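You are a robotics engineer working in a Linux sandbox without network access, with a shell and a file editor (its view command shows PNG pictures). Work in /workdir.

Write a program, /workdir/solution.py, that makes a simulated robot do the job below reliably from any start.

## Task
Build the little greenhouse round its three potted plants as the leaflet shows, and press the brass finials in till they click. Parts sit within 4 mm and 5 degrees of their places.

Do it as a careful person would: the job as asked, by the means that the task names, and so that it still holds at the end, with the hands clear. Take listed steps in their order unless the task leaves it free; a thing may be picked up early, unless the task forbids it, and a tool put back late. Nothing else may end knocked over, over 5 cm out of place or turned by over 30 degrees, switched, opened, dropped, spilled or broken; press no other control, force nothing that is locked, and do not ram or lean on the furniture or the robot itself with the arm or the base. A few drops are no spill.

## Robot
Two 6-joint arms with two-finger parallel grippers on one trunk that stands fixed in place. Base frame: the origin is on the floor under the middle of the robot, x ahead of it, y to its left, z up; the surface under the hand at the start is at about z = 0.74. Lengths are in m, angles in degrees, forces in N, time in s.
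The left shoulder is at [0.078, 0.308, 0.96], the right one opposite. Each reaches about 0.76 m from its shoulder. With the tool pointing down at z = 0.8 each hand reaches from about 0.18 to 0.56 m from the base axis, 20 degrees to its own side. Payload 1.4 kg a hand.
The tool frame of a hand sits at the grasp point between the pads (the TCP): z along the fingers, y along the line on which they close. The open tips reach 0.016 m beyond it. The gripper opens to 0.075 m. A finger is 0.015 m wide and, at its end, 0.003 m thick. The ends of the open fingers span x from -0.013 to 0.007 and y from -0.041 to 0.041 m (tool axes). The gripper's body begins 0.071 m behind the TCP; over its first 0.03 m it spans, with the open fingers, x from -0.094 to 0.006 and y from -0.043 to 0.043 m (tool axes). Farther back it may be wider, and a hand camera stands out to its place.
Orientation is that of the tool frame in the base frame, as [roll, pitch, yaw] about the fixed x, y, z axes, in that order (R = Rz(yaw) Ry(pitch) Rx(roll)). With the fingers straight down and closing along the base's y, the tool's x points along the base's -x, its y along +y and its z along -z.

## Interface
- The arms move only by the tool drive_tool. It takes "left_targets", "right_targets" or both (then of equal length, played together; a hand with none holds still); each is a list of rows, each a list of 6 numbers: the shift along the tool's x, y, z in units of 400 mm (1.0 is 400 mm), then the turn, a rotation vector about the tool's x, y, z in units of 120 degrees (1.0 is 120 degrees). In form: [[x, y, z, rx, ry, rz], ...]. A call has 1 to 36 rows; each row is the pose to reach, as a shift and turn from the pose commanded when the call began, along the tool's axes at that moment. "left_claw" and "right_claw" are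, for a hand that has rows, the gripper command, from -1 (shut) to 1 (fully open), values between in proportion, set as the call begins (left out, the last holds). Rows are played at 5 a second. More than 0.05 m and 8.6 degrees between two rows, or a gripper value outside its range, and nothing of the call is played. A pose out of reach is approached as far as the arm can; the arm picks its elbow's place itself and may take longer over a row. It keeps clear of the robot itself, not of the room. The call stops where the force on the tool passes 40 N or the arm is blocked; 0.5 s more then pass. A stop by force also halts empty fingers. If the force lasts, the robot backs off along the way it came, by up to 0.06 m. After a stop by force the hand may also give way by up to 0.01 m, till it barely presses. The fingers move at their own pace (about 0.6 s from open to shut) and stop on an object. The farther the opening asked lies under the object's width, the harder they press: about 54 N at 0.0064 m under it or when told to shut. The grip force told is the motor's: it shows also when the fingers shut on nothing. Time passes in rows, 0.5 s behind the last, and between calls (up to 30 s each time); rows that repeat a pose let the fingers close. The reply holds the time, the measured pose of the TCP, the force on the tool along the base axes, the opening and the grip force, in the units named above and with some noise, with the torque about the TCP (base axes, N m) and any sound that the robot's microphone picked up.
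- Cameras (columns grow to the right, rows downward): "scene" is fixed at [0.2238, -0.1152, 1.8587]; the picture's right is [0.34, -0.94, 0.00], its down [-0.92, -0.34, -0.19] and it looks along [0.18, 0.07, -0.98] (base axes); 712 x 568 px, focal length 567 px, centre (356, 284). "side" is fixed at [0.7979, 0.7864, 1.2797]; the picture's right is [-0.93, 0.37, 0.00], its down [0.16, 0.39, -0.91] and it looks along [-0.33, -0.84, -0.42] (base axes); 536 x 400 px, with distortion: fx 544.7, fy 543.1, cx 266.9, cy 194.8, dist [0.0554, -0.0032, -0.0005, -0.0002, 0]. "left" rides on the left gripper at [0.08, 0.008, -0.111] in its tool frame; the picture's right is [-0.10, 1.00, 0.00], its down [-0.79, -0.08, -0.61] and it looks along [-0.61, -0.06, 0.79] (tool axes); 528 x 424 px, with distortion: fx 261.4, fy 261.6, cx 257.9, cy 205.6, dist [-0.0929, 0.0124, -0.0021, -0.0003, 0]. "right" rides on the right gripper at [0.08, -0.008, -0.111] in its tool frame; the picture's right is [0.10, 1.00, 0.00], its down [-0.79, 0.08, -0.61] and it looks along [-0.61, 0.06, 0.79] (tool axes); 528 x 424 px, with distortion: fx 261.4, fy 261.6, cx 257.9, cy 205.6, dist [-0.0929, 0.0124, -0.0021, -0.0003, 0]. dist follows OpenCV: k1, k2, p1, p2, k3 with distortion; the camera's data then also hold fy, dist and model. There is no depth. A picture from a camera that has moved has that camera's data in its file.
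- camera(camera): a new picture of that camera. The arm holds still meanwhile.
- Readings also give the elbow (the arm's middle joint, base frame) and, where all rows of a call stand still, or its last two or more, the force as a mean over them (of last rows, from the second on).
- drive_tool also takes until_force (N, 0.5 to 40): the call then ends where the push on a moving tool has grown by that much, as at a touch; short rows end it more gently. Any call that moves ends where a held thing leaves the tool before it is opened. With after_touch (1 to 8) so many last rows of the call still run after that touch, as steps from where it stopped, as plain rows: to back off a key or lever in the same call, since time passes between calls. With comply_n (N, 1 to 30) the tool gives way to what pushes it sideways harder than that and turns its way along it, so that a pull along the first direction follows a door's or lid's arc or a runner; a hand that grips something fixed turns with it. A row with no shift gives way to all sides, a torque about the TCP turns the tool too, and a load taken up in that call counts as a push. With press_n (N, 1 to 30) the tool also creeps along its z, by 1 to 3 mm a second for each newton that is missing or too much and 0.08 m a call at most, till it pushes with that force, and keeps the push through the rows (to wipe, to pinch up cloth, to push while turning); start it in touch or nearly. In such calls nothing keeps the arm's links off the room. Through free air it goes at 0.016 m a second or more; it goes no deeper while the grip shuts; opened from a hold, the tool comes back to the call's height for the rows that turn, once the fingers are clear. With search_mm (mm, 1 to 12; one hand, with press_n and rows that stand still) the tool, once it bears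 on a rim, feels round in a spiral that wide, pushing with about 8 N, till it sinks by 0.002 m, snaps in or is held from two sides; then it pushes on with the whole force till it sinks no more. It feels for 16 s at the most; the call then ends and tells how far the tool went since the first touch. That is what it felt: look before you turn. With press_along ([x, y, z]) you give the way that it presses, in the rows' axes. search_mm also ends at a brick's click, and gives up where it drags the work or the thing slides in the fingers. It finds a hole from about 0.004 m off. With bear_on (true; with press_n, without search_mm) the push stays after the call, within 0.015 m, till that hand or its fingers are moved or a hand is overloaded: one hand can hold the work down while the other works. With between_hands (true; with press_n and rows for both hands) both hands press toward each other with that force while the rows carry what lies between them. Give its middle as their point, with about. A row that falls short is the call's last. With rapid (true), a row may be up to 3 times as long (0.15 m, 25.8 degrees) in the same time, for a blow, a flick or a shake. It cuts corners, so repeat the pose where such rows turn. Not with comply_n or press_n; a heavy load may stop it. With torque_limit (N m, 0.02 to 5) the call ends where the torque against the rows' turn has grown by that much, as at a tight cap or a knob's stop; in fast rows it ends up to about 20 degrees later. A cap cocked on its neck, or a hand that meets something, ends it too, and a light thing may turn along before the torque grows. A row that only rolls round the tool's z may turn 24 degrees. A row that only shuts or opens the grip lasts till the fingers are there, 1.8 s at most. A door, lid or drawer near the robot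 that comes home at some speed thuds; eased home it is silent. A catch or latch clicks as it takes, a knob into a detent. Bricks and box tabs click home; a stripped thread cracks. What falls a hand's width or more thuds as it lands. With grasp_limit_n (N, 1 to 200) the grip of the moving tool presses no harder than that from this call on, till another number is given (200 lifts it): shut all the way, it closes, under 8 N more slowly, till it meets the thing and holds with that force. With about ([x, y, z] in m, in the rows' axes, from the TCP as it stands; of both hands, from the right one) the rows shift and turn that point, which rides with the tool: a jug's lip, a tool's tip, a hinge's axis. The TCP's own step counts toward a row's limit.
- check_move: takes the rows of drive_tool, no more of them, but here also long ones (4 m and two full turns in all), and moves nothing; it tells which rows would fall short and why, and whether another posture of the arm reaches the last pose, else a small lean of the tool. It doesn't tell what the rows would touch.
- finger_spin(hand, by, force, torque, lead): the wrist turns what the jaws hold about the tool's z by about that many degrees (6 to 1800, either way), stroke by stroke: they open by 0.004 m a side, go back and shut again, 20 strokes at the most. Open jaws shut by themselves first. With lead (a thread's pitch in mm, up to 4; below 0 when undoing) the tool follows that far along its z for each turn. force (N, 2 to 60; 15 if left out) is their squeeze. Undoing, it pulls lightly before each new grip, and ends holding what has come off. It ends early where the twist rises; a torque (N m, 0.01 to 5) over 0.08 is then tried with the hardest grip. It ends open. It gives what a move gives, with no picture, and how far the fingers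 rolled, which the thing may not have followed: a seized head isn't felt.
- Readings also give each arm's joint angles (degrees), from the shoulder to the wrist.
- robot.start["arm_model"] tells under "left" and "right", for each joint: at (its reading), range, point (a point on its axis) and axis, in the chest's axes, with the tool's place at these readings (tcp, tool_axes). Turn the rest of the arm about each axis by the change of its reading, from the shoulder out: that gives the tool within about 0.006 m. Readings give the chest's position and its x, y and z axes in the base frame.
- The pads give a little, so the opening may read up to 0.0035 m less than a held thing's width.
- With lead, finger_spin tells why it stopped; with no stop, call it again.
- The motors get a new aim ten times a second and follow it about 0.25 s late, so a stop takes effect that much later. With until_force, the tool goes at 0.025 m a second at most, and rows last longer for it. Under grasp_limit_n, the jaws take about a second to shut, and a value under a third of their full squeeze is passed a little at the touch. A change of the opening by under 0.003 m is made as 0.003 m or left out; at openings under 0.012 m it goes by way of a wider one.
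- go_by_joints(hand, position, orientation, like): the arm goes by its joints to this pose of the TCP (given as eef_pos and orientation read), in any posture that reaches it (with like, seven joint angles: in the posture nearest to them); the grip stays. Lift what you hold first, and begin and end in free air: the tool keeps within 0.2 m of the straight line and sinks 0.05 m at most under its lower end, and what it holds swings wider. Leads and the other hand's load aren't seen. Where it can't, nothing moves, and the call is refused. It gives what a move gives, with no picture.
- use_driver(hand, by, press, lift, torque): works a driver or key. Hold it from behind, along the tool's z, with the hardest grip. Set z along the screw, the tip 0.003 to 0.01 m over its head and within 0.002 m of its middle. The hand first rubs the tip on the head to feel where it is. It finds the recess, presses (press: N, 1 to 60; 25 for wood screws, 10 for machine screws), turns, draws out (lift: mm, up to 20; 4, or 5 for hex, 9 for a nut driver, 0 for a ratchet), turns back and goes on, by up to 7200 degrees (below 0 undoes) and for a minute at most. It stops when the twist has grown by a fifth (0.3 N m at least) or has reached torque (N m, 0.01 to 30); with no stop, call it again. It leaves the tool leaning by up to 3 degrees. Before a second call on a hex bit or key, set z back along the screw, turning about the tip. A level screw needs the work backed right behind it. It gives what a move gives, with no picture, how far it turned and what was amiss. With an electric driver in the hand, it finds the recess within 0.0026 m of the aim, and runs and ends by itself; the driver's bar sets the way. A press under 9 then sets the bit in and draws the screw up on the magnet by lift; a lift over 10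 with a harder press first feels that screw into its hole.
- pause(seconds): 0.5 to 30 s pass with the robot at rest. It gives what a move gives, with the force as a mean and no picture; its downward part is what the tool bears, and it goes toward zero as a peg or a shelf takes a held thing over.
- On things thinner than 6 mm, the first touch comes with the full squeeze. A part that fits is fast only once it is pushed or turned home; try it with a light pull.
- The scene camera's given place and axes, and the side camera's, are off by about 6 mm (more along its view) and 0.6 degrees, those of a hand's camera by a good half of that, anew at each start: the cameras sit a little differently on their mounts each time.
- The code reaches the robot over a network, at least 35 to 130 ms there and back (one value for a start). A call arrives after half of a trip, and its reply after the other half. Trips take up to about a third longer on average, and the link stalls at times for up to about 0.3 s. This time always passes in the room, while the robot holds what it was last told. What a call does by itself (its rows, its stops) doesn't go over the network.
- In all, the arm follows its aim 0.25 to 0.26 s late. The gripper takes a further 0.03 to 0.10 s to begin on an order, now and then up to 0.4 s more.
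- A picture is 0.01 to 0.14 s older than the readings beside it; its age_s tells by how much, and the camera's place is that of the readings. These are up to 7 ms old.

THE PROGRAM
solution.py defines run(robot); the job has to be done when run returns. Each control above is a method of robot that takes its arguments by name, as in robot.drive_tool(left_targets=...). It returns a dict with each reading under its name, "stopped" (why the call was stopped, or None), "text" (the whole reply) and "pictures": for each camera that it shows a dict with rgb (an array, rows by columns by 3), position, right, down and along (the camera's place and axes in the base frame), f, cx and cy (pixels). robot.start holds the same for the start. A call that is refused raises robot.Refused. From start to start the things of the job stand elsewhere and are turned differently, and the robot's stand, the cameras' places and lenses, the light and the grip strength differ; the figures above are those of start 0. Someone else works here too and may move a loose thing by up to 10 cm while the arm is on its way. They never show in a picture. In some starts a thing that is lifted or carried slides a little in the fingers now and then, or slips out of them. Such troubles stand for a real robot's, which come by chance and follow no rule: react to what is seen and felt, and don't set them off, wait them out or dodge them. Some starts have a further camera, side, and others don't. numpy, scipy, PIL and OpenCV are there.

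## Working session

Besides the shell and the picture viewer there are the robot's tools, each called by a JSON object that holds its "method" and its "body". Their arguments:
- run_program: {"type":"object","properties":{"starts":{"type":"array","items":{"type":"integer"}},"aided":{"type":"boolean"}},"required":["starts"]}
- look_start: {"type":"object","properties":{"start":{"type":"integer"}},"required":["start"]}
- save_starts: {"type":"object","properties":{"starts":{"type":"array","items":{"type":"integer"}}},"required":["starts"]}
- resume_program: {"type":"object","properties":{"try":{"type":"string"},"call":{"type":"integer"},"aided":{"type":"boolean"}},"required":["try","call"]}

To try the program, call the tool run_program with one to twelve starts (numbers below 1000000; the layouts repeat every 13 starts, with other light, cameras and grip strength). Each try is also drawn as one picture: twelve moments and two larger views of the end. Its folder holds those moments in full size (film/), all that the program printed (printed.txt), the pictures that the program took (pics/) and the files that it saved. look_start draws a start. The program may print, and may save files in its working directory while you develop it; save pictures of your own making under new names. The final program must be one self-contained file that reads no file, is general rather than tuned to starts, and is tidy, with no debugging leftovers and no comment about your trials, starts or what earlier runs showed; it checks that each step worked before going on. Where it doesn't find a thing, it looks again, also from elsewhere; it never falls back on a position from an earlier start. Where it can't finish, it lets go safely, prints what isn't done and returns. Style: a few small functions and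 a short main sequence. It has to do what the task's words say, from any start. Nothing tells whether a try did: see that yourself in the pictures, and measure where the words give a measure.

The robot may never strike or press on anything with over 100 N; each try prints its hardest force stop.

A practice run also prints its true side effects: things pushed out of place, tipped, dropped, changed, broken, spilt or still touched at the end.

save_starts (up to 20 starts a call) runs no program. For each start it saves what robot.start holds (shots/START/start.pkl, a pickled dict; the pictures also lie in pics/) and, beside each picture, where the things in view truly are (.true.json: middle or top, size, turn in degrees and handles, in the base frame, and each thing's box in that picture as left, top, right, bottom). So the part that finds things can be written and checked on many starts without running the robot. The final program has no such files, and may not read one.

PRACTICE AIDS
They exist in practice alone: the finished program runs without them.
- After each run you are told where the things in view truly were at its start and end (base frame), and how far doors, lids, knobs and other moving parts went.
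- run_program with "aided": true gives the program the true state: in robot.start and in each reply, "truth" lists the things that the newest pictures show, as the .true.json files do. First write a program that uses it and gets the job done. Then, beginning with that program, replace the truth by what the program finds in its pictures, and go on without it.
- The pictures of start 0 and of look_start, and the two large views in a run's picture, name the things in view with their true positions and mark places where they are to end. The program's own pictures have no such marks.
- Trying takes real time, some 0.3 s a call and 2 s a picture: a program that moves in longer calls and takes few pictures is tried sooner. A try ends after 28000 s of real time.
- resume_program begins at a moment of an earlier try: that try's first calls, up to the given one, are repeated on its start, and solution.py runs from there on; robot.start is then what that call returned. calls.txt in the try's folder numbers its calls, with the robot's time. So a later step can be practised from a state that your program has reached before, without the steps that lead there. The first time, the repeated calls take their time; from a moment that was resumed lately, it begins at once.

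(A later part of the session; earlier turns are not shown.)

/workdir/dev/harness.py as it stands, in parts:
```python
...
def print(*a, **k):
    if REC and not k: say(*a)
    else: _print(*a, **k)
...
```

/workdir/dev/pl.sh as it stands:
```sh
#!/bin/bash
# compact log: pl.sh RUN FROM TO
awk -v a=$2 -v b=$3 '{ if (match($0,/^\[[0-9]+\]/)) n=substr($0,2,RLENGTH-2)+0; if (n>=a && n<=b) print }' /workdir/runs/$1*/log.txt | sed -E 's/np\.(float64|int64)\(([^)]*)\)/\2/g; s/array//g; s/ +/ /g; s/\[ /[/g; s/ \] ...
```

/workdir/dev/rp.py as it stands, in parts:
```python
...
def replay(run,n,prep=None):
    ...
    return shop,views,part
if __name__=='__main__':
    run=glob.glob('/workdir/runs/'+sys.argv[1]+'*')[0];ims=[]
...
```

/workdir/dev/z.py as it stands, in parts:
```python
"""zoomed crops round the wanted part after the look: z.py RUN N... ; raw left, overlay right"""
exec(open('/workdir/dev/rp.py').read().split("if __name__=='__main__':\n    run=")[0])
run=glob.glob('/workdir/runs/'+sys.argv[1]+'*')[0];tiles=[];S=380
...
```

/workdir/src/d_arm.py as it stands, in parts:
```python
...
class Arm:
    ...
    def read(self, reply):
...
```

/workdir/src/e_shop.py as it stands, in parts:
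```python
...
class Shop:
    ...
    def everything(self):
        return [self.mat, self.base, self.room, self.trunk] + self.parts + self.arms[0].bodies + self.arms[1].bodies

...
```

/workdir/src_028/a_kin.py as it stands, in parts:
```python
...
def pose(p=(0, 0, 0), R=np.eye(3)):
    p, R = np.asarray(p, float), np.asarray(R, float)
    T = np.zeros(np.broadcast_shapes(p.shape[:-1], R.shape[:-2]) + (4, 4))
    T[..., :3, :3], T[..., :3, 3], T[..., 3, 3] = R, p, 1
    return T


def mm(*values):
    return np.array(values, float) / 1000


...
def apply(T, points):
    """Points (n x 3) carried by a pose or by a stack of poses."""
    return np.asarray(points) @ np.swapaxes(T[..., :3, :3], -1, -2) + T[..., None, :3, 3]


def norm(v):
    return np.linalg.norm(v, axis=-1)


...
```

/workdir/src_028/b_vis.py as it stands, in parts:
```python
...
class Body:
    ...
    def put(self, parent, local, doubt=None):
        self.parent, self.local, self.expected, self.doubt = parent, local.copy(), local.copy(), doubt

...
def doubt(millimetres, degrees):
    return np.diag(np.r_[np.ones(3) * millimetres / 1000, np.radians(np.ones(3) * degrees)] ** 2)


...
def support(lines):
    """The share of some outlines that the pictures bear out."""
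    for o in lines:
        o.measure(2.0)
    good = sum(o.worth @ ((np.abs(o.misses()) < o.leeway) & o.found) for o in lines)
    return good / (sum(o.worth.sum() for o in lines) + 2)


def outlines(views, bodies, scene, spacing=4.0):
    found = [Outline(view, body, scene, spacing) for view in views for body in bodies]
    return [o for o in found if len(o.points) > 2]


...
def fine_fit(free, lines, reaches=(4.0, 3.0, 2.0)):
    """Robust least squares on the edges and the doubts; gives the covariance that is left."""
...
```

```bash
cd /workdir && grep -n "=== [789] " runs/029_start1[35]/log.txt; a=$(grep "=== 7 " runs/029_start13/log.txt | sed -E 's/\[([0-9]+)\].*/\1/'); b=$(grep "=== 9 " runs/029_start13/log.txt | sed -E 's/\[([0-9]+)\].*/\1/'); bash dev/pl.sh 029_start13 $a $b | cut -c1-150 | head -90
```

```text
runs/029_start13/log.txt:158:[360] === 7 wide t=599 real=415
runs/029_start13/log.txt:289:[810] === 8 wide t=1245 real=918
runs/029_start13/log.txt:350:[1059] === 9 narrow t=1571 real=1204
runs/029_start15/log.txt:172:[381] === 7 wide t=606 real=440
[360] look l [-0.6 -0.4 -1.] r [0.1 0.1 0.1] post 0.78 [-0.1 0.1 0.4 0 0.2 0.2]
[360] DONE post [-0.1 0.1 0.4 0 0.2 0.2]
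[360] === 7 wide t=599 real=415
[366] stock ea 0.93 ri 0.97 ro 0.96 fi 0.73 fi 0.71 ro 0.74
[366] take ('wide', 'left', 'at', ([58.1, 224.9, 0]), 'tilt', 45.0, 'skew', 4, ([0 , 17.7, 93.7]))
[369] look l [-5.5 0.3 -3.9] wide 0.76 [0.4 0.2 -0.1 -0.1 1. -0.4]
[369] A setback: the wide is out of reach.
[372] stock ea 0.92 ri 0.97 ro 0.95 fi 0.78 fi 0.67 ro 0.76
[372] take ('wide', 'left', 'at', ([58.5, 225. , -0.1]), 'tilt', 30.0, 'skew', 8, ([0 , 4. , 94.9]))
[375] look l [-3. 0.4 -3.8] wide 0.72 [0.1 -0.1 0 0 0 -0.1]
[377] look l [5.9 0.3 10.1] wide 0.73 [-0.2 0 0 0 -0.5 0.2]
[379] look l [-1.9 0.4 -4.3] wide 0.76 [0 -0.1 0 0 -0.3 0.1]
[381] look l [-0.3 0.2 1.] wide 0.77 [0 0 0 0 -0.1 0.1]
[383] look l [0.3 -0.2 0.1] wide 0.73 [-0.1 0 0.1 0 0 0]
[388] settle True 4 [-0.9 0.4 -0.8] [-1.1 0.9 0.2] n 0.7 bend 33
[391] hand_over left
[398] look r [2.3 -3.2 3.2] l [-0.4 -0.4 -2.9] wide 0.38 [1.3 -2. 1.6 -0.6 -0.8 0.6]
[400] look r [0.3 0.2 -0.5] l [0 -0.2 -0.1] wide 0.37 [0.4 -0.2 0.9 -0.3 -0.2 0]
[400] A setback: the wide does not show in the hand.
[400] hand_over left
[407] look rLOST [-0.2 0.2 -0.9 0 0.2 0] l [2.3 -0.4 -1.4] wide 0.48 [-1.1 -11.6 -1.3 -8.5 0.8 -0.7]
[407] A setback: the wide is out of reach.
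[407] hand_over left
[416] look r [0.8 -1.1 2.] l [0.6 1.4 0.6] wide 0.50 [-0.7 10.7 3.7 5.7 0.2 0.6]
[419] look r [0.5 -0.9 0.1] l [0 0.2 0.3] wide 0.53 [0 -0.4 1.1 -0.9 -0.1 0]
[422] look r [0.3 -0.1 -1.2] l [-0.1 0 0.2] wide 0.57 [0.1 -0.1 0.7 -0.7 0 -0.1]
[423] settle True 0 [0.7 -0.4 -1.5] [-0.2 0.1 0.3] n 0.8 bend 83
[428] hand_over right
[434] look l [2.7 0.4 1.4] rLOST [-1.4 1. 0.7 0.1 -0.2 0.3] wide 0.74 [-0.1 -6.8 -4.1 4. 0.6 0.4]
[437] look l [1. 0.3 -0.4] rLOST [0 0 -0.3 0 0.1 0] wide 0.70 [0.4 -7.7 -7.2 -3.1 -0.2 0.3]
[440] look l [0.6 -0.2 0.7] rLOST [-0.3 0.5 0 0 -0.1 0.1] wide 0.72 [-0.1 -1.2 -0.2 -0.8 0 -0.1]
[443] look l [1. 0.4 0.3] rLOST [-0.1 -0.4 0.3 0 0 0] wide 0.70 [0.1 0.8 0 -0.4 -0.1 0]
[444] settle True 0 [-0.1 0.2 0.4] [-0.1 0.1 -0.1] n 0.2 bend 122
[449] set_in_place ('left', 'opening', 2.1, 'tilt', 90.0, 'drop', 0.018)
[451] blur [1.66, 2.02, 2.55] 0.6s
[455] look lLOST [1.2 -0.1 1.4 -0.1 -0.4 0.3] r [2.6 -1.4 2.3] wide 0.60 [-2.2 1.6 -0.5 -5.6 -0.2 -1.1]
[455] hand_over left
[463] look r [1.9 -0.8 0.8] l [0.5 -0.3 -2.3] wide 0.70 [1.8 -11. 1.4 -4.6 0.4 1.2]
[466] look r [0.8 -0.5 -0.7] l [0.3 -0.3 -0.3] wide 0.66 [0.1 0.5 0.9 0.6 -0.1 0]
[469] look r [1. -0.4 -0.3] l [0.3 -0.1 -0.3] wide 0.69 [0 0.5 0.5 0.3 0 0]
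[470] settle True 0 [0.4 0.3 -0.9] [-0.2 -0.2 -0.1] n 0.6 bend 105
[476] hand_over right
[482] look l [0.4 0 -1.3] r [1.4 -1.1 0] wide 0.54 [0.6 8.7 -2.2 5.4 -0.3 0.3]
[485] look l [1. 0.8 -1.4] r [1.8 -2.9 -0.1] wide 0.52 [0.1 0.4 0.2 0.6 0 0.1]
[488] look l [0.4 -0.2 0.4] r [0.2 -0.3 -0.2] wide 0.48 [0.1 0.1 0 0.2 0 0.1]
[491] look l [-0.1 -0.8 0.1] r [0.3 -0.4 -0.1] wide 0.47 [0 -0.2 0 0 0 0]
[494] look l [0.5 0 0] r [0.1 -0.3 -0.2] wide 0.49 [0 -0.2 -0.1 0 0 0]
[509] settle False 14 [1. -0.3 -17.4] [3. 2.8 0.5] n 9.7 bend 113
[509] A setback: the fingers do not get round the wide.
[509] hand_over right
[518] look l [-2. -2.6 2.7] r [3. -2.2 0.6] wide 0.65 [-0.4 1.2 -0.6 0.1 0 -0.6]
[521] look l [-0.5 -0.5 -1.] r [0.5 -0.4 -0.1] wide 0.65 [-0.1 -0.4 0.2 -0.4 0 -0.1]
[524] look l [-0.2 -0.6 1.] r [0.2 0 0.6] wide 0.61 [-0.2 -0.4 0.2 -0.4 0 -0.3]
[527] look l [-0.1 -0.4 -0.2] r [1.3 -1.1 -0.3] wide 0.57 [-0.1 0 0.1 0 0 -0.1]
[530] look l [-0.4 -0.7 0] r [1. -0.7 0] wide 0.61 [-0.1 0 0 0 0 -0.1]
[545] settle False 14 [7.5 -6.8 19.4] [-3.5 -3.8 0.6] n 12.0 bend 116
[545] A setback: the fingers do not get round the wide.
[545] hand_over right
[552] look l [0.2 -1.3 2.4] r [1.6 -0.4 -0.5] wide 0.64 [0.5 -2.2 -1.3 0.7 0 0.8]
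[555] look l [2.1 2. -0.6] r [0 -0.2 -0.4] wide 0.56 [0.1 -0.8 -0.3 0.1 0 0.2]
[558] look l [0.5 0 0.8] r [-0.2 0 -0.3] wide 0.57 [0.1 -0.2 0 -0.1 0 0.1]
[561] look l [-0.6 -0.9 0.7] r [0 0.2 0] wide 0.62 [-0.1 0.6 -0.3 0.5 0 -0.1]
[564] look l [2. 1.2 0.8] r [-1. 1. -0.1] wide 0.60 [0.1 -0.3 0 -0.2 0 0.1]
[579] settle False 14 [-3.8 4.6 -10.9] [1.3 0.2 0.5] n 6.0 bend 123
[579] A setback: the fingers do not get round the wide.
[579] hand_over right
[589] look l [-0.8 -0.3 -1.2] r [0.6 0 0.2] wide 0.62 [0 4.9 -1.7 2.5 -0.1 -0.3]
[592] look l [-0.7 -0.4 -0.3] r [0.1 0 0] wide 0.62 [-0.1 1.3 0.7 0.1 0 -0.1]
[595] look l [0 0 0.2] r [0 0 0] wide 0.58 [-0.1 0.3 0 0.2 0 -0.1]
[598] look l [-0.3 0 -0.5] r [0 0 0] wide 0.64 [0 0.1 0.1 0.2 0 0]
[601] look l [-0.2 0.1 -0.8] r [0 0 0] wide 0.64 [0 0.1 0.1 0.1 0 0]
[605] settle True 3 [0.5 -0.2 1.3] [-0.7 0.2 -0.6] n 0.7 bend 125
[610] set_in_place ('left', 'opening', 2.1, 'tilt', 82.0, 'drop', 0.018)
[612] blur [1.27, 1.71, 4.71] 0.6s
[616] look l [-0.3 -0.9 2.] r [2.1 -3. 0.1] wide 0.71 [0.3 0.1 2.7 -1.7 -0.2 0.1]
[623] settle True 7 [-0.5 0.7 -2.7] [-0.2 0.4 0.2] n 1.0 bend 33
[625] look l [2. 0 2.] r [-0.2 0.5 0.1] wide 0.69 [0.3 2. -0.3 -0.1 -0.1 -0.1]
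[631] settle True 6 [0.1 -0.4 1.4] [-0.7 -0.7 -0.1] n 0.8 bend 34
[633] look l [0.9 0.5 -0.2] r [-0.1 0.1 0] wide 0.72 [0.2 0.5 -0.1 0 -0.1 -0.1]
[647] settle False 14 [0.3 0.5 -0.9] [-0.8 -0.5 0.2] n 0.9 bend 34
[649] look l [0.3 -0.1 0.7] r [0 -0.1 0] wide 0.71 [0.1 0.2 0 0 0 -0.1]
[650] dip 14.4 [-0.3 -1. -3.] F [-1.9 0.7 -0.2]
[651] dip 13.4 [0.4 0.5 -4.4] F [-4.4 1.2 0.8]
[652] dip 11.1 [-0.4 -0.7 -1.9] F [-2.3 1.4 0.3]
[653] push 2.0 [-3.1 2.3 -17.3 1.6 3.2 0.7] F [0.7 -0.6 3.5] op 2.1
[654] sink True 2 [[8.4, -2.9, 11.0], [7.9, -3.1, 17.5]] F [3.9 -1.6 2.7]
[668] settle False 14 [-0.7 1.3 -3.1] [-0.7 0.4 0.5] n 1.9 bend 36
[670] look l [-0.1 -0.4 0.5] r [0.1 0 0.1] wide 0.75 [0.1 0.1 0 0.1 0 0]
[674] settle True 4 [0 0.3 -0.2] [-0.6 -0.2 0.4] n 0.8 bend 36
[675] dip 12.8 [0.5 0.3 -8.8] F [-4.5 2.1 0.6]
```

```bash
cd /workdir && cat > dev/steps.py <<'EOF'
"""per-step summary: steps.py RUNGLOB..."""
import sys,re,glob
for g in sys.argv[1:]:
  for d in sorted(glob.glob('/workdir/runs/'+g+'*')):
    try: L=open(d+'/log.txt').read().split('\n')
    except: continue
    out=[];cur=None
    for l in L:
        m=re.match(r'\[(\d+)\] (.*)',l)
        if not m: continue
        n,t=int(m[1]),m[2]
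        if t.startswith('===') or t.startswith('END'):
            if cur: out.append(f"{cur['name']}:{n-cur['n']}"+''.join(f"{k}{v}" for k,v in cur.items() if k in 'SHPDT' and v))
            cur=dict(name=t.split()[1]+t.split()[2][:2],n=n,S=0,H=0,P=0,D=0,T=0) if t.startswith('===') else None
            if t.startswith('END'): out.append(t)
        elif cur:
            cur['S']+=t.startswith('A setback');cur['H']+=t.startswith('hand_over');cur['P']+=t.startswith('set_down');cur['T']+=t.startswith('  stroke')
    print(d.split('/')[-1],' '.join(out))
EOF
python dev/steps.py 023 026 027 028 029; grep -h "A setback" runs/02[3-9]*/log.txt | sed -E 's/^\[[0-9]+\] A setback: //' | sort | uniq -c | sort -rn | head -30
```

```text
023_start0 0re:53P2 1bl:37 2ye:31 3po:38 4po:41 5po:37 6po:37 7wi:113 END 7 t=716 real=532
023_start2 0re:48 1bl:33 2ye:34 3po:42 4po:133 5po:36 6po:38 7wi:67 8wi:129H2 9na:58 10na:53 11ea:36 12ga:49 13ga:36 14ri:167H1 15fi:80 16fi:54 17ro:124P1 END 17 t=1886 real=1743
023_start3 0re:33 1bl:13 END 1 t=142 real=113
023_start4 0re:166 END 0 t=296 real=181
026_start3 0re:38 1bl:87P1 2ye:45 3po:41 4po:44 END 5 t=504 real=302
026_start4 0re:51 1bl:38 2ye:1248 END 2 t=2668 real=1738
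029_start13 0re:63P1 1bl:37 2ye:35 3po:43 4po:42 5po:55S1 6po:47 7wi:450S7H11 8wi:249S1H3 9na:159H1 10na:74 11ea:151 12ga:50 13ga:329S3H2 14ri:48 15fi:544S10P3 END 15 t=3879 real=3088
029_start14 0re:34 1bl:37 2ye:36 3po:42 4po:44 5po:47 6po:45 7wi:268S1 8wi:78S1 9na:63 10na:60 11ea:36 12ga:41 13ga:42 14ri:43 15fi:83 16fi:198S3P2 17ro:44 18ro:55S1 END 19 t=1949 real=1504
029_start15 0re:35 1bl:34 2ye:36 3po:44 4po:49 5po:103S1 6po:42 7wi:624S10H5 END 7 t=1672 real=1198
029_start22 0re:60 1bl:33 2ye:35 3po:45 4po:42 5po:45 6po:39 7wi:79 8wi:86 9na:480S4 10na:80S1 11ea:33 12ga:44 13ga:94 14ri:41 15fi:117S1 16fi:66 17ro:39 18ro:46 END 19 t=2213 real=1828
      8 the finial does not go in.
      4 the finial is out of reach.
      4 the fingers do not get round the wide.
      3 the wide does not show in the hand.
      3 no wide is in sight.
      2 the wide is out of reach.
      2 the wide is not where it was seen.
      2 the wide does not go in.
      2 the narrow is not where it was seen.
      2 the narrow does not go in.
      2 the gable does not go in.
      1 the wide no longer shows.
      1 the wide has slipped out.
      1 the roof is not where it was seen.
      1 the robot refuses: row 1 steps farther than a row can; nothing moved.
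      1 the post no longer shows.
      1 the post does not go in.
      1 the narrow no longer shows.
      1 the gable is not where it was seen.
      1 the finial does not show in the hand.
      1 something is in the way of laying the finial down.
      1 no clear way for the left arm.
```

```bash
cd /workdir && cat > dev/v1.py <<'EOF'
"""after-release looks: tight vs free"""
exec(open('/workdir/dev/rp.py').read().split("if __name__")[0])
import io,contextlib
for run in sys.argv[1:]:
    run=glob.glob('/workdir/runs/'+run+'*')[0]
    for f in sorted(glob.glob(run+'/look*.pkl')):
        blob,hands,w,pics=pickle.load(open(f,'rb'));d=pickle.loads(blob)
        if w is None or d['parts'][w][1]!='base' or d['parts'][w][0] not in ('wide','narrow','gable','ridge','roof','finial'): continue
        n=int(f[-8:-4]);P=d['parts'][w][2]['local']
        with contextlib.redirect_stdout(io.StringIO()): shop,views,part=replay(run,n)
        s=f'{n} {part.name} free {part.shown:.2f} due {part.due:.0f} off {norm(apply(part.local,part.shape.corners)-apply(P,part.shape.corners)).max()*1000:.1f} | tight'
        for sh in ((0,0,0),(0,0,5),(0,0,10),(5,0,0),(0,5,0)):
            part.put(shop.base,P@pose(mm(*sh)),doubt(.6,.5))
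            for r in (3.,2.): L=outlines(views,[part],shop.everything(),3);fine_fit([part],L,(r,))
            s+=f' {support(L):.2f}({norm(apply(part.local,part.shape.corners)-apply(P,part.shape.corners)).max()*1000:.1f})'
        print(s,flush=True)
EOF
(python dev/v1.py 029_start13 029_start15 > /tmp/v1a.txt & python dev/v1.py 029_start14 029_start22 > /tmp/v1b.txt; wait; cat /tmp/v1a.txt /tmp/v1b.txt)
```

```text
810 wide free 0.84 due 234 off 0.8 | tight 0.82(0.6) 0.60(4.7) 0.50(10.7) 0.43(4.3) 0.43(4.4)
1059 wide free 0.66 due 262 off 1.9 | tight 0.65(1.4) 0.53(4.9) 0.27(10.2) 0.11(4.8) 0.40(4.6)
1218 narrow free 0.67 due 196 off 2.1 | tight 0.62(1.4) 0.41(5.6) 0.39(10.5) 0.57(4.2) 0.44(4.3)
1292 narrow free 0.81 due 144 off 2.3 | tight 0.73(1.3) 0.65(5.5) 0.23(10.3) 0.16(5.6) 0.57(4.7)
1493 gable free 0.56 due 146 off 1.0 | tight 0.54(0.7) 0.21(4.7) 0.14(10.1) 0.51(4.7) 0.28(4.2)
1804 gable free 0.57 due 101 off 2.8 | tight 0.25(1.1) 0.28(5.1) 0.22(9.9) 0.05(5.1) 0.46(3.6)
1812 gable free 0.05 due 6 off 0.0 | tight 0.05(0.4) 0.03(5.0) 0.05(10.0) 0.01(5.0) 0.00(5.0)
1813 gable free 0.16 due 35 off 0.0 | tight 0.05(0.3) 0.02(5.0) 0.05(10.0) 0.01(5.0) 0.00(5.0)
1870 ridge free 0.68 due 128 off 0.9 | tight 0.71(0.7) 0.32(5.1) 0.28(10.1) 0.08(4.9) 0.39(5.1)
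739 wide free 0.44 due 221 off 7.5 | tight 0.17(0.7) 0.13(5.1) 0.11(10.1) 0.07(5.0) 0.13(5.0)
772 wide free 0.00 due 0 off 0.0 | tight 0.00(0.0) 0.74(5.1) 0.74(10.1) 0.07(5.2) 0.00(5.0)
773 wide free 0.00 due 0 off 0.0 | tight 0.00(0.0) 0.74(5.2) 0.74(10.1) 0.00(5.2) 0.00(5.0)
591 wide free 0.72 due 332 off 1.1 | tight 0.73(0.8) 0.40(4.9) 0.37(10.0) 0.07(5.0) 0.58(4.8)
669 wide free 0.65 due 379 off 0.6 | tight 0.66(0.5) 0.52(4.6) 0.48(10.0) 0.23(5.6) 0.58(4.3)
732 narrow free 0.66 due 159 off 1.0 | tight 0.66(0.7) 0.34(4.9) 0.28(10.2) 0.22(4.8) 0.51(4.7)
792 narrow free 0.71 due 202 off 1.1 | tight 0.68(0.9) 0.37(5.0) 0.35(10.1) 0.30(4.5) 0.55(4.3)
869 gable free 0.63 due 120 off 0.7 | tight 0.67(0.4) 0.14(5.0) 0.12(9.9) 0.41(4.9) 0.17(4.4)
911 gable free 0.50 due 164 off 0.3 | tight 0.53(0.2) 0.17(4.9) 0.16(10.0) 0.46(4.9) 0.16(4.7)
954 ridge free 0.96 due 180 off 0.8 | tight 0.96(0.7) 0.75(4.6) 0.53(9.7) 0.06(4.9) 0.80(5.0)
1037 finial free 0.87 due 48 off 1.5 | tight 0.86(1.1) 0.46(4.7) 0.26(9.9) 0.21(5.0) 0.48(4.9)
1235 finial free 0.75 due 57 off 2.0 | tight 0.53(0.7) 0.33(4.8) 0.14(10.0) 0.34(5.0) 0.16(5.0)
1279 roof free 0.71 due 701 off 2.1 | tight 0.72(2.0) 0.15(5.2) 0.20(10.9) 0.39(4.7) 0.41(4.7)
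1330 roof free 0.79 due 804 off 2.1 | tight 0.79(2.0) 0.54(4.2) 0.33(9.8) 0.43(6.0) 0.45(4.7)
416 wide free 0.60 due 435 off 1.4 | tight 0.61(1.0) 0.47(5.4) 0.44(10.5) 0.17(5.0) 0.54(4.8)
502 wide free 0.59 due 449 off 1.7 | tight 0.57(0.8) 0.50(6.0) 0.40(10.1) 0.27(6.0) 0.45(4.7)
577 narrow free 0.57 due 181 off 3.4 | tight 0.58(0.8) 0.35(5.1) 0.34(10.1) 0.22(4.4) 0.47(4.6)
585 narrow free 0.72 due 56 off 13.6 | tight 0.39(0.2) 0.38(5.0) 0.34(10.0) 0.29(5.0) 0.39(5.0)
591 narrow free 0.76 due 57 off 4.3 | tight 0.46(0.4) 0.39(5.0) 0.33(10.0) 0.03(5.1) 0.46(5.1)
593 narrow free 0.26 due 39 off 0.0 | tight 0.24(0.2) 0.17(5.0) 0.19(10.0) 0.05(5.0) 0.17(5.0)
599 narrow free 0.84 due 23 off 0.8 | tight 0.80(0.8) 0.69(5.1) 0.59(10.0) 0.00(5.1) 0.81(5.1)
601 narrow free 0.88 due 17 off 5.0 | tight 0.37(0.4) 0.33(5.0) 0.35(10.0) 0.02(5.0) 0.37(5.0)
603 narrow free 0.69 due 9 off 1.3 | tight 0.67(0.4) 0.50(5.0) 0.36(10.0) 0.16(5.0) 0.65(5.0)
605 narrow free 0.77 due 10 off 0.2 | tight 0.74(0.0) 0.41(5.0) 0.45(10.0) 0.15(5.1) 0.73(5.0)
966 narrow free 0.78 due 102 off 5.6 | tight 0.81(0.9) 0.46(5.1) 0.53(10.0) 0.74(4.9) 0.52(4.4)
974 narrow free 0.07 due 60 off 0.0 | tight 0.04(0.3) 0.16(5.1) 0.30(10.1) 0.34(4.9) 0.08(5.0)
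975 narrow free 0.14 due 60 off 0.0 | tight 0.13(0.1) 0.13(5.1) 0.28(10.1) 0.34(4.9) 0.14(5.0)
1046 narrow free 0.76 due 223 off 5.2 | tight 0.66(0.3) 0.44(4.9) 0.55(11.5) 0.67(4.7) 0.30(5.0)
1054 narrow free 0.24 due 67 off 0.0 | tight 0.22(0.2) 0.20(5.0) 0.17(10.0) 0.26(5.0) 0.24(5.0)
1055 narrow free 0.24 due 78 off 0.0 | tight 0.18(0.2) 0.20(5.0) 0.18(10.0) 0.26(5.0) 0.19(5.0)
1139 gable free 0.65 due 161 off 0.5 | tight 0.65(0.3) 0.20(4.7) 0.17(9.9) 0.27(5.7) 0.20(5.1)
1181 gable free 0.75 due 140 off 6.5 | tight 0.58(0.4) 0.20(5.0) 0.20(10.0) 0.68(6.2) 0.16(4.8)
1190 gable free 0.51 due 48 off 0.1 | tight 0.51(0.1) 0.57(5.0) 0.55(10.0) 0.35(4.9) 0.45(5.0)
1192 gable free 0.47 due 57 off 0.1 | tight 0.47(0.1) 0.50(5.0) 0.52(10.1) 0.22(5.0) 0.42(5.0)
1194 gable free 0.43 due 59 off 0.0 | tight 0.44(0.1) 0.50(5.0) 0.49(10.0) 0.22(5.0) 0.41(5.0)
1233 gable free 0.59 due 156 off 0.6 | tight 0.61(0.5) 0.19(4.8) 0.15(9.8) 0.54(6.0) 0.19(4.6)
1274 ridge free 0.90 due 165 off 0.6 | tight 0.91(0.6) 0.58(5.7) 0.51(9.2) 0.22(4.4) 0.74(5.0)
1391 finial free 0.83 due 52 off 1.3 | tight 0.84(1.0) 0.67(4.7) 0.22(9.9) 0.22(5.0) 0.20(5.1)
1457 finial free 0.71 due 55 off 0.3 | tight 0.70(0.3) 0.30(5.0) 0.19(9.8) 0.30(5.0) 0.25(4.9)
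1496 roof free 0.59 due 807 off 2.1 | tight 0.59(1.9) 0.30(5.6) 0.15(10.5) 0.30(5.9) 0.45(5.8)
1538 roof free 0.87 due 885 off 1.9 | tight 0.87(1.8) 0.86(2.4) 0.39(9.9) 0.43(5.7) 0.51(5.1)
```

```bash
cd /workdir && cat dev/z.py && bash dev/pl.sh 029_start13 1770 1825 | cut -c1-170 && python dev/z.py 029_start13 1804
```

```text
"""zoomed crops round the wanted part after the look: z.py RUN N... ; raw left, overlay right"""
exec(open('/workdir/dev/rp.py').read().split("if __name__=='__main__':\n    run=")[0])
run=glob.glob('/workdir/runs/'+sys.argv[1]+'*')[0];tiles=[];S=380
for n in map(int,sys.argv[2:]):
    shop,views,part=replay(run,n)
    for v in views:
        uv=v.project(apply(part.pose,np.vstack([part.shape.middle,part.kind.feet])[1:]));c=np.clip(uv.mean(0),(60,60),(468,364));h=int(np.clip(np.abs(uv-c).max()*1.5,45,150))
        o=overlay(v,[shop.base]+shop.parts,shop.everything(),4);r=cv2.resize(np.clip(v.raw[...,::-1],0,255).astype(np.uint8),None,fx=4,fy=4,interpolation=cv2.INTER_CUBIC)
        for im in (r,o):
            t=cv2.resize(cv2.getRectSubPix(im,(8*h,8*h),tuple(c*4)),(S,S),interpolation=cv2.INTER_AREA);cv2.putText(t,str(n),(5,20),0,.6,(0,255,255),2);tiles.append(t)
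tiles+=[0*tiles[0]]*(-len(tiles)%4)
cv2.imwrite('/tmp/a.jpg',np.vstack([np.hstack(tiles[i:i+4]) for i in range(0,len(tiles),4)]))
[1770] look r [1.2 -1.2 0.7] l [-0.2 -0.4 0.1] gable 0.72 [0 -0.3 0 -0.3 0 -0.1]
[1775] settle True 5 [-0.3 -0.2 -1.6] [0.6 -0.6 -0.2] n 0.7 bend 44
[1776] dip 13.9 [0 -0.1 -7.8] F [-3.8 -2.5 2.3]
[1777] dip 8.1 [0.9 0.4 -0.6] F [-5.5 -4.1 2.2]
[1778] dip 9.5 [0.3 0.2 -0.1] F [-6. -3.9 2.7]
[1779] push 2.5 [-0.1 -0.4 -0.8 -0.1 0.1 0] F [-0.4 -0.9 6.1] op 5.3
[1781] push 5.0 [-0.4 0.4 -1.8 0.1 0.2 0] F [-2.9 -1.5 9.] op 5.3
[1782] sink False 4 [[-2.6, -0.4, -4.6], [-2.6, -0.4, -4.8]] F [-3.2 -2.4 4.2]
[1785] look r [0.5 -0.7 -0.5] l [-0.3 -0.9 0.4] gable 0.68 [-0.1 -0.4 0 -0.6 0.1 0.2]
[1791] settle True 6 [0 -0.4 -1.3] [-0.3 0.9 -0.1] n 1.0 bend 48
[1792] dip 14.2 [-0.2 0 -8.5] F [-3.6 -2. 1.6]
[1793] dip 7.2 [1.1 0.5 -0.6] F [-5.3 -3.5 2.5]
[1794] dip 8.7 [0.2 -0.1 -0.1] F [-4.3 -2.3 2.8]
[1795] push 2.5 [-0.1 0 -0.5 0 0.1 0] F [0.9 0.8 7.6] op 5.3
[1797] push 5.0 [-4.8 0.2 -10 -0.3 1.8 0.6] F [-0.7 0.6 7.8] op 5.3
[1798] sink True 4 [[4.7, -0.9, 6.1], [4.7, -0.4, 5.5]] F [-2.7 -2.2 4.6]
[1798] sink True 0 [[4.7, -0.9, 1.1], [4.7, -0.4, 0.5]] F [-2.7 -2.2 4.6]
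[1800] look r [0.8 0.5 1.4] l [-0.3 -1. 0.3] gable 0.61 [0.2 -0.9 -0.1 -1.3 0 0.1]
[1804] look r [0.6 -1.3 -1.1] l [0.2 0 0] gable 0.57 [0.3 2.3 0.7 -0.5 -0.2 0.1]
[1809] search scene camera ['roof'] [('roof', 0.5, [-70.0, -221.0, 0.0])]
[1809] stock fi 0.29 ro 0.34 ri 0.63 fi 0.48 ro 0.99
[1809] take ('gable', 'left', 'at', ([-2.7, 65.8, 123.7]), 'tilt', 46.0, 'skew', 0, ([0 , 4.9, 36.9]))
[1812] look l [0.3 -7.2 5.8] gable 0.05 [0 0 0 0 0 0]
[1813] look l [0.9 -0.1 -0.8] gable 0.16 [0 0 0 0 0 0]
[1813] A setback: the gable is not where it was seen.
[1813] peer (['gable'], ([-5.4, 65.8]))
[1818] look r [3.9 -2.5 0.8] BASE [-1.2 -0.1 -0.3]
[1819] search eye ['gable'] [('gable', 0.35, [-1.0, 66.0, 123.0])]
[1822] stock fi 0.33 ro 0.35 ri 0.59 fi 0.44 ro 0.99
[1822] DONE gable [-0.7 -0.5 0.1 0 -0.1 -0.1]
[1822] === 14 ridge t=2740 real=2182
[1823] stock fi 0.32 ro 0.35 ri 0.61 fi 0.48 ro 0.98
[1823] take ('ridge', 'right', 'at', ([-114. , -360.9, 0.2]), 'tilt', 53.0, 'skew', 0, ([0 , 7.1, 16.5]))
1804 gable 0.57 [(np.float64(0.59), 32), (np.float64(0.55), 67)] [ 0.3  2.3  0.7 -0.5 -0.2  0.1] 1.3s
```

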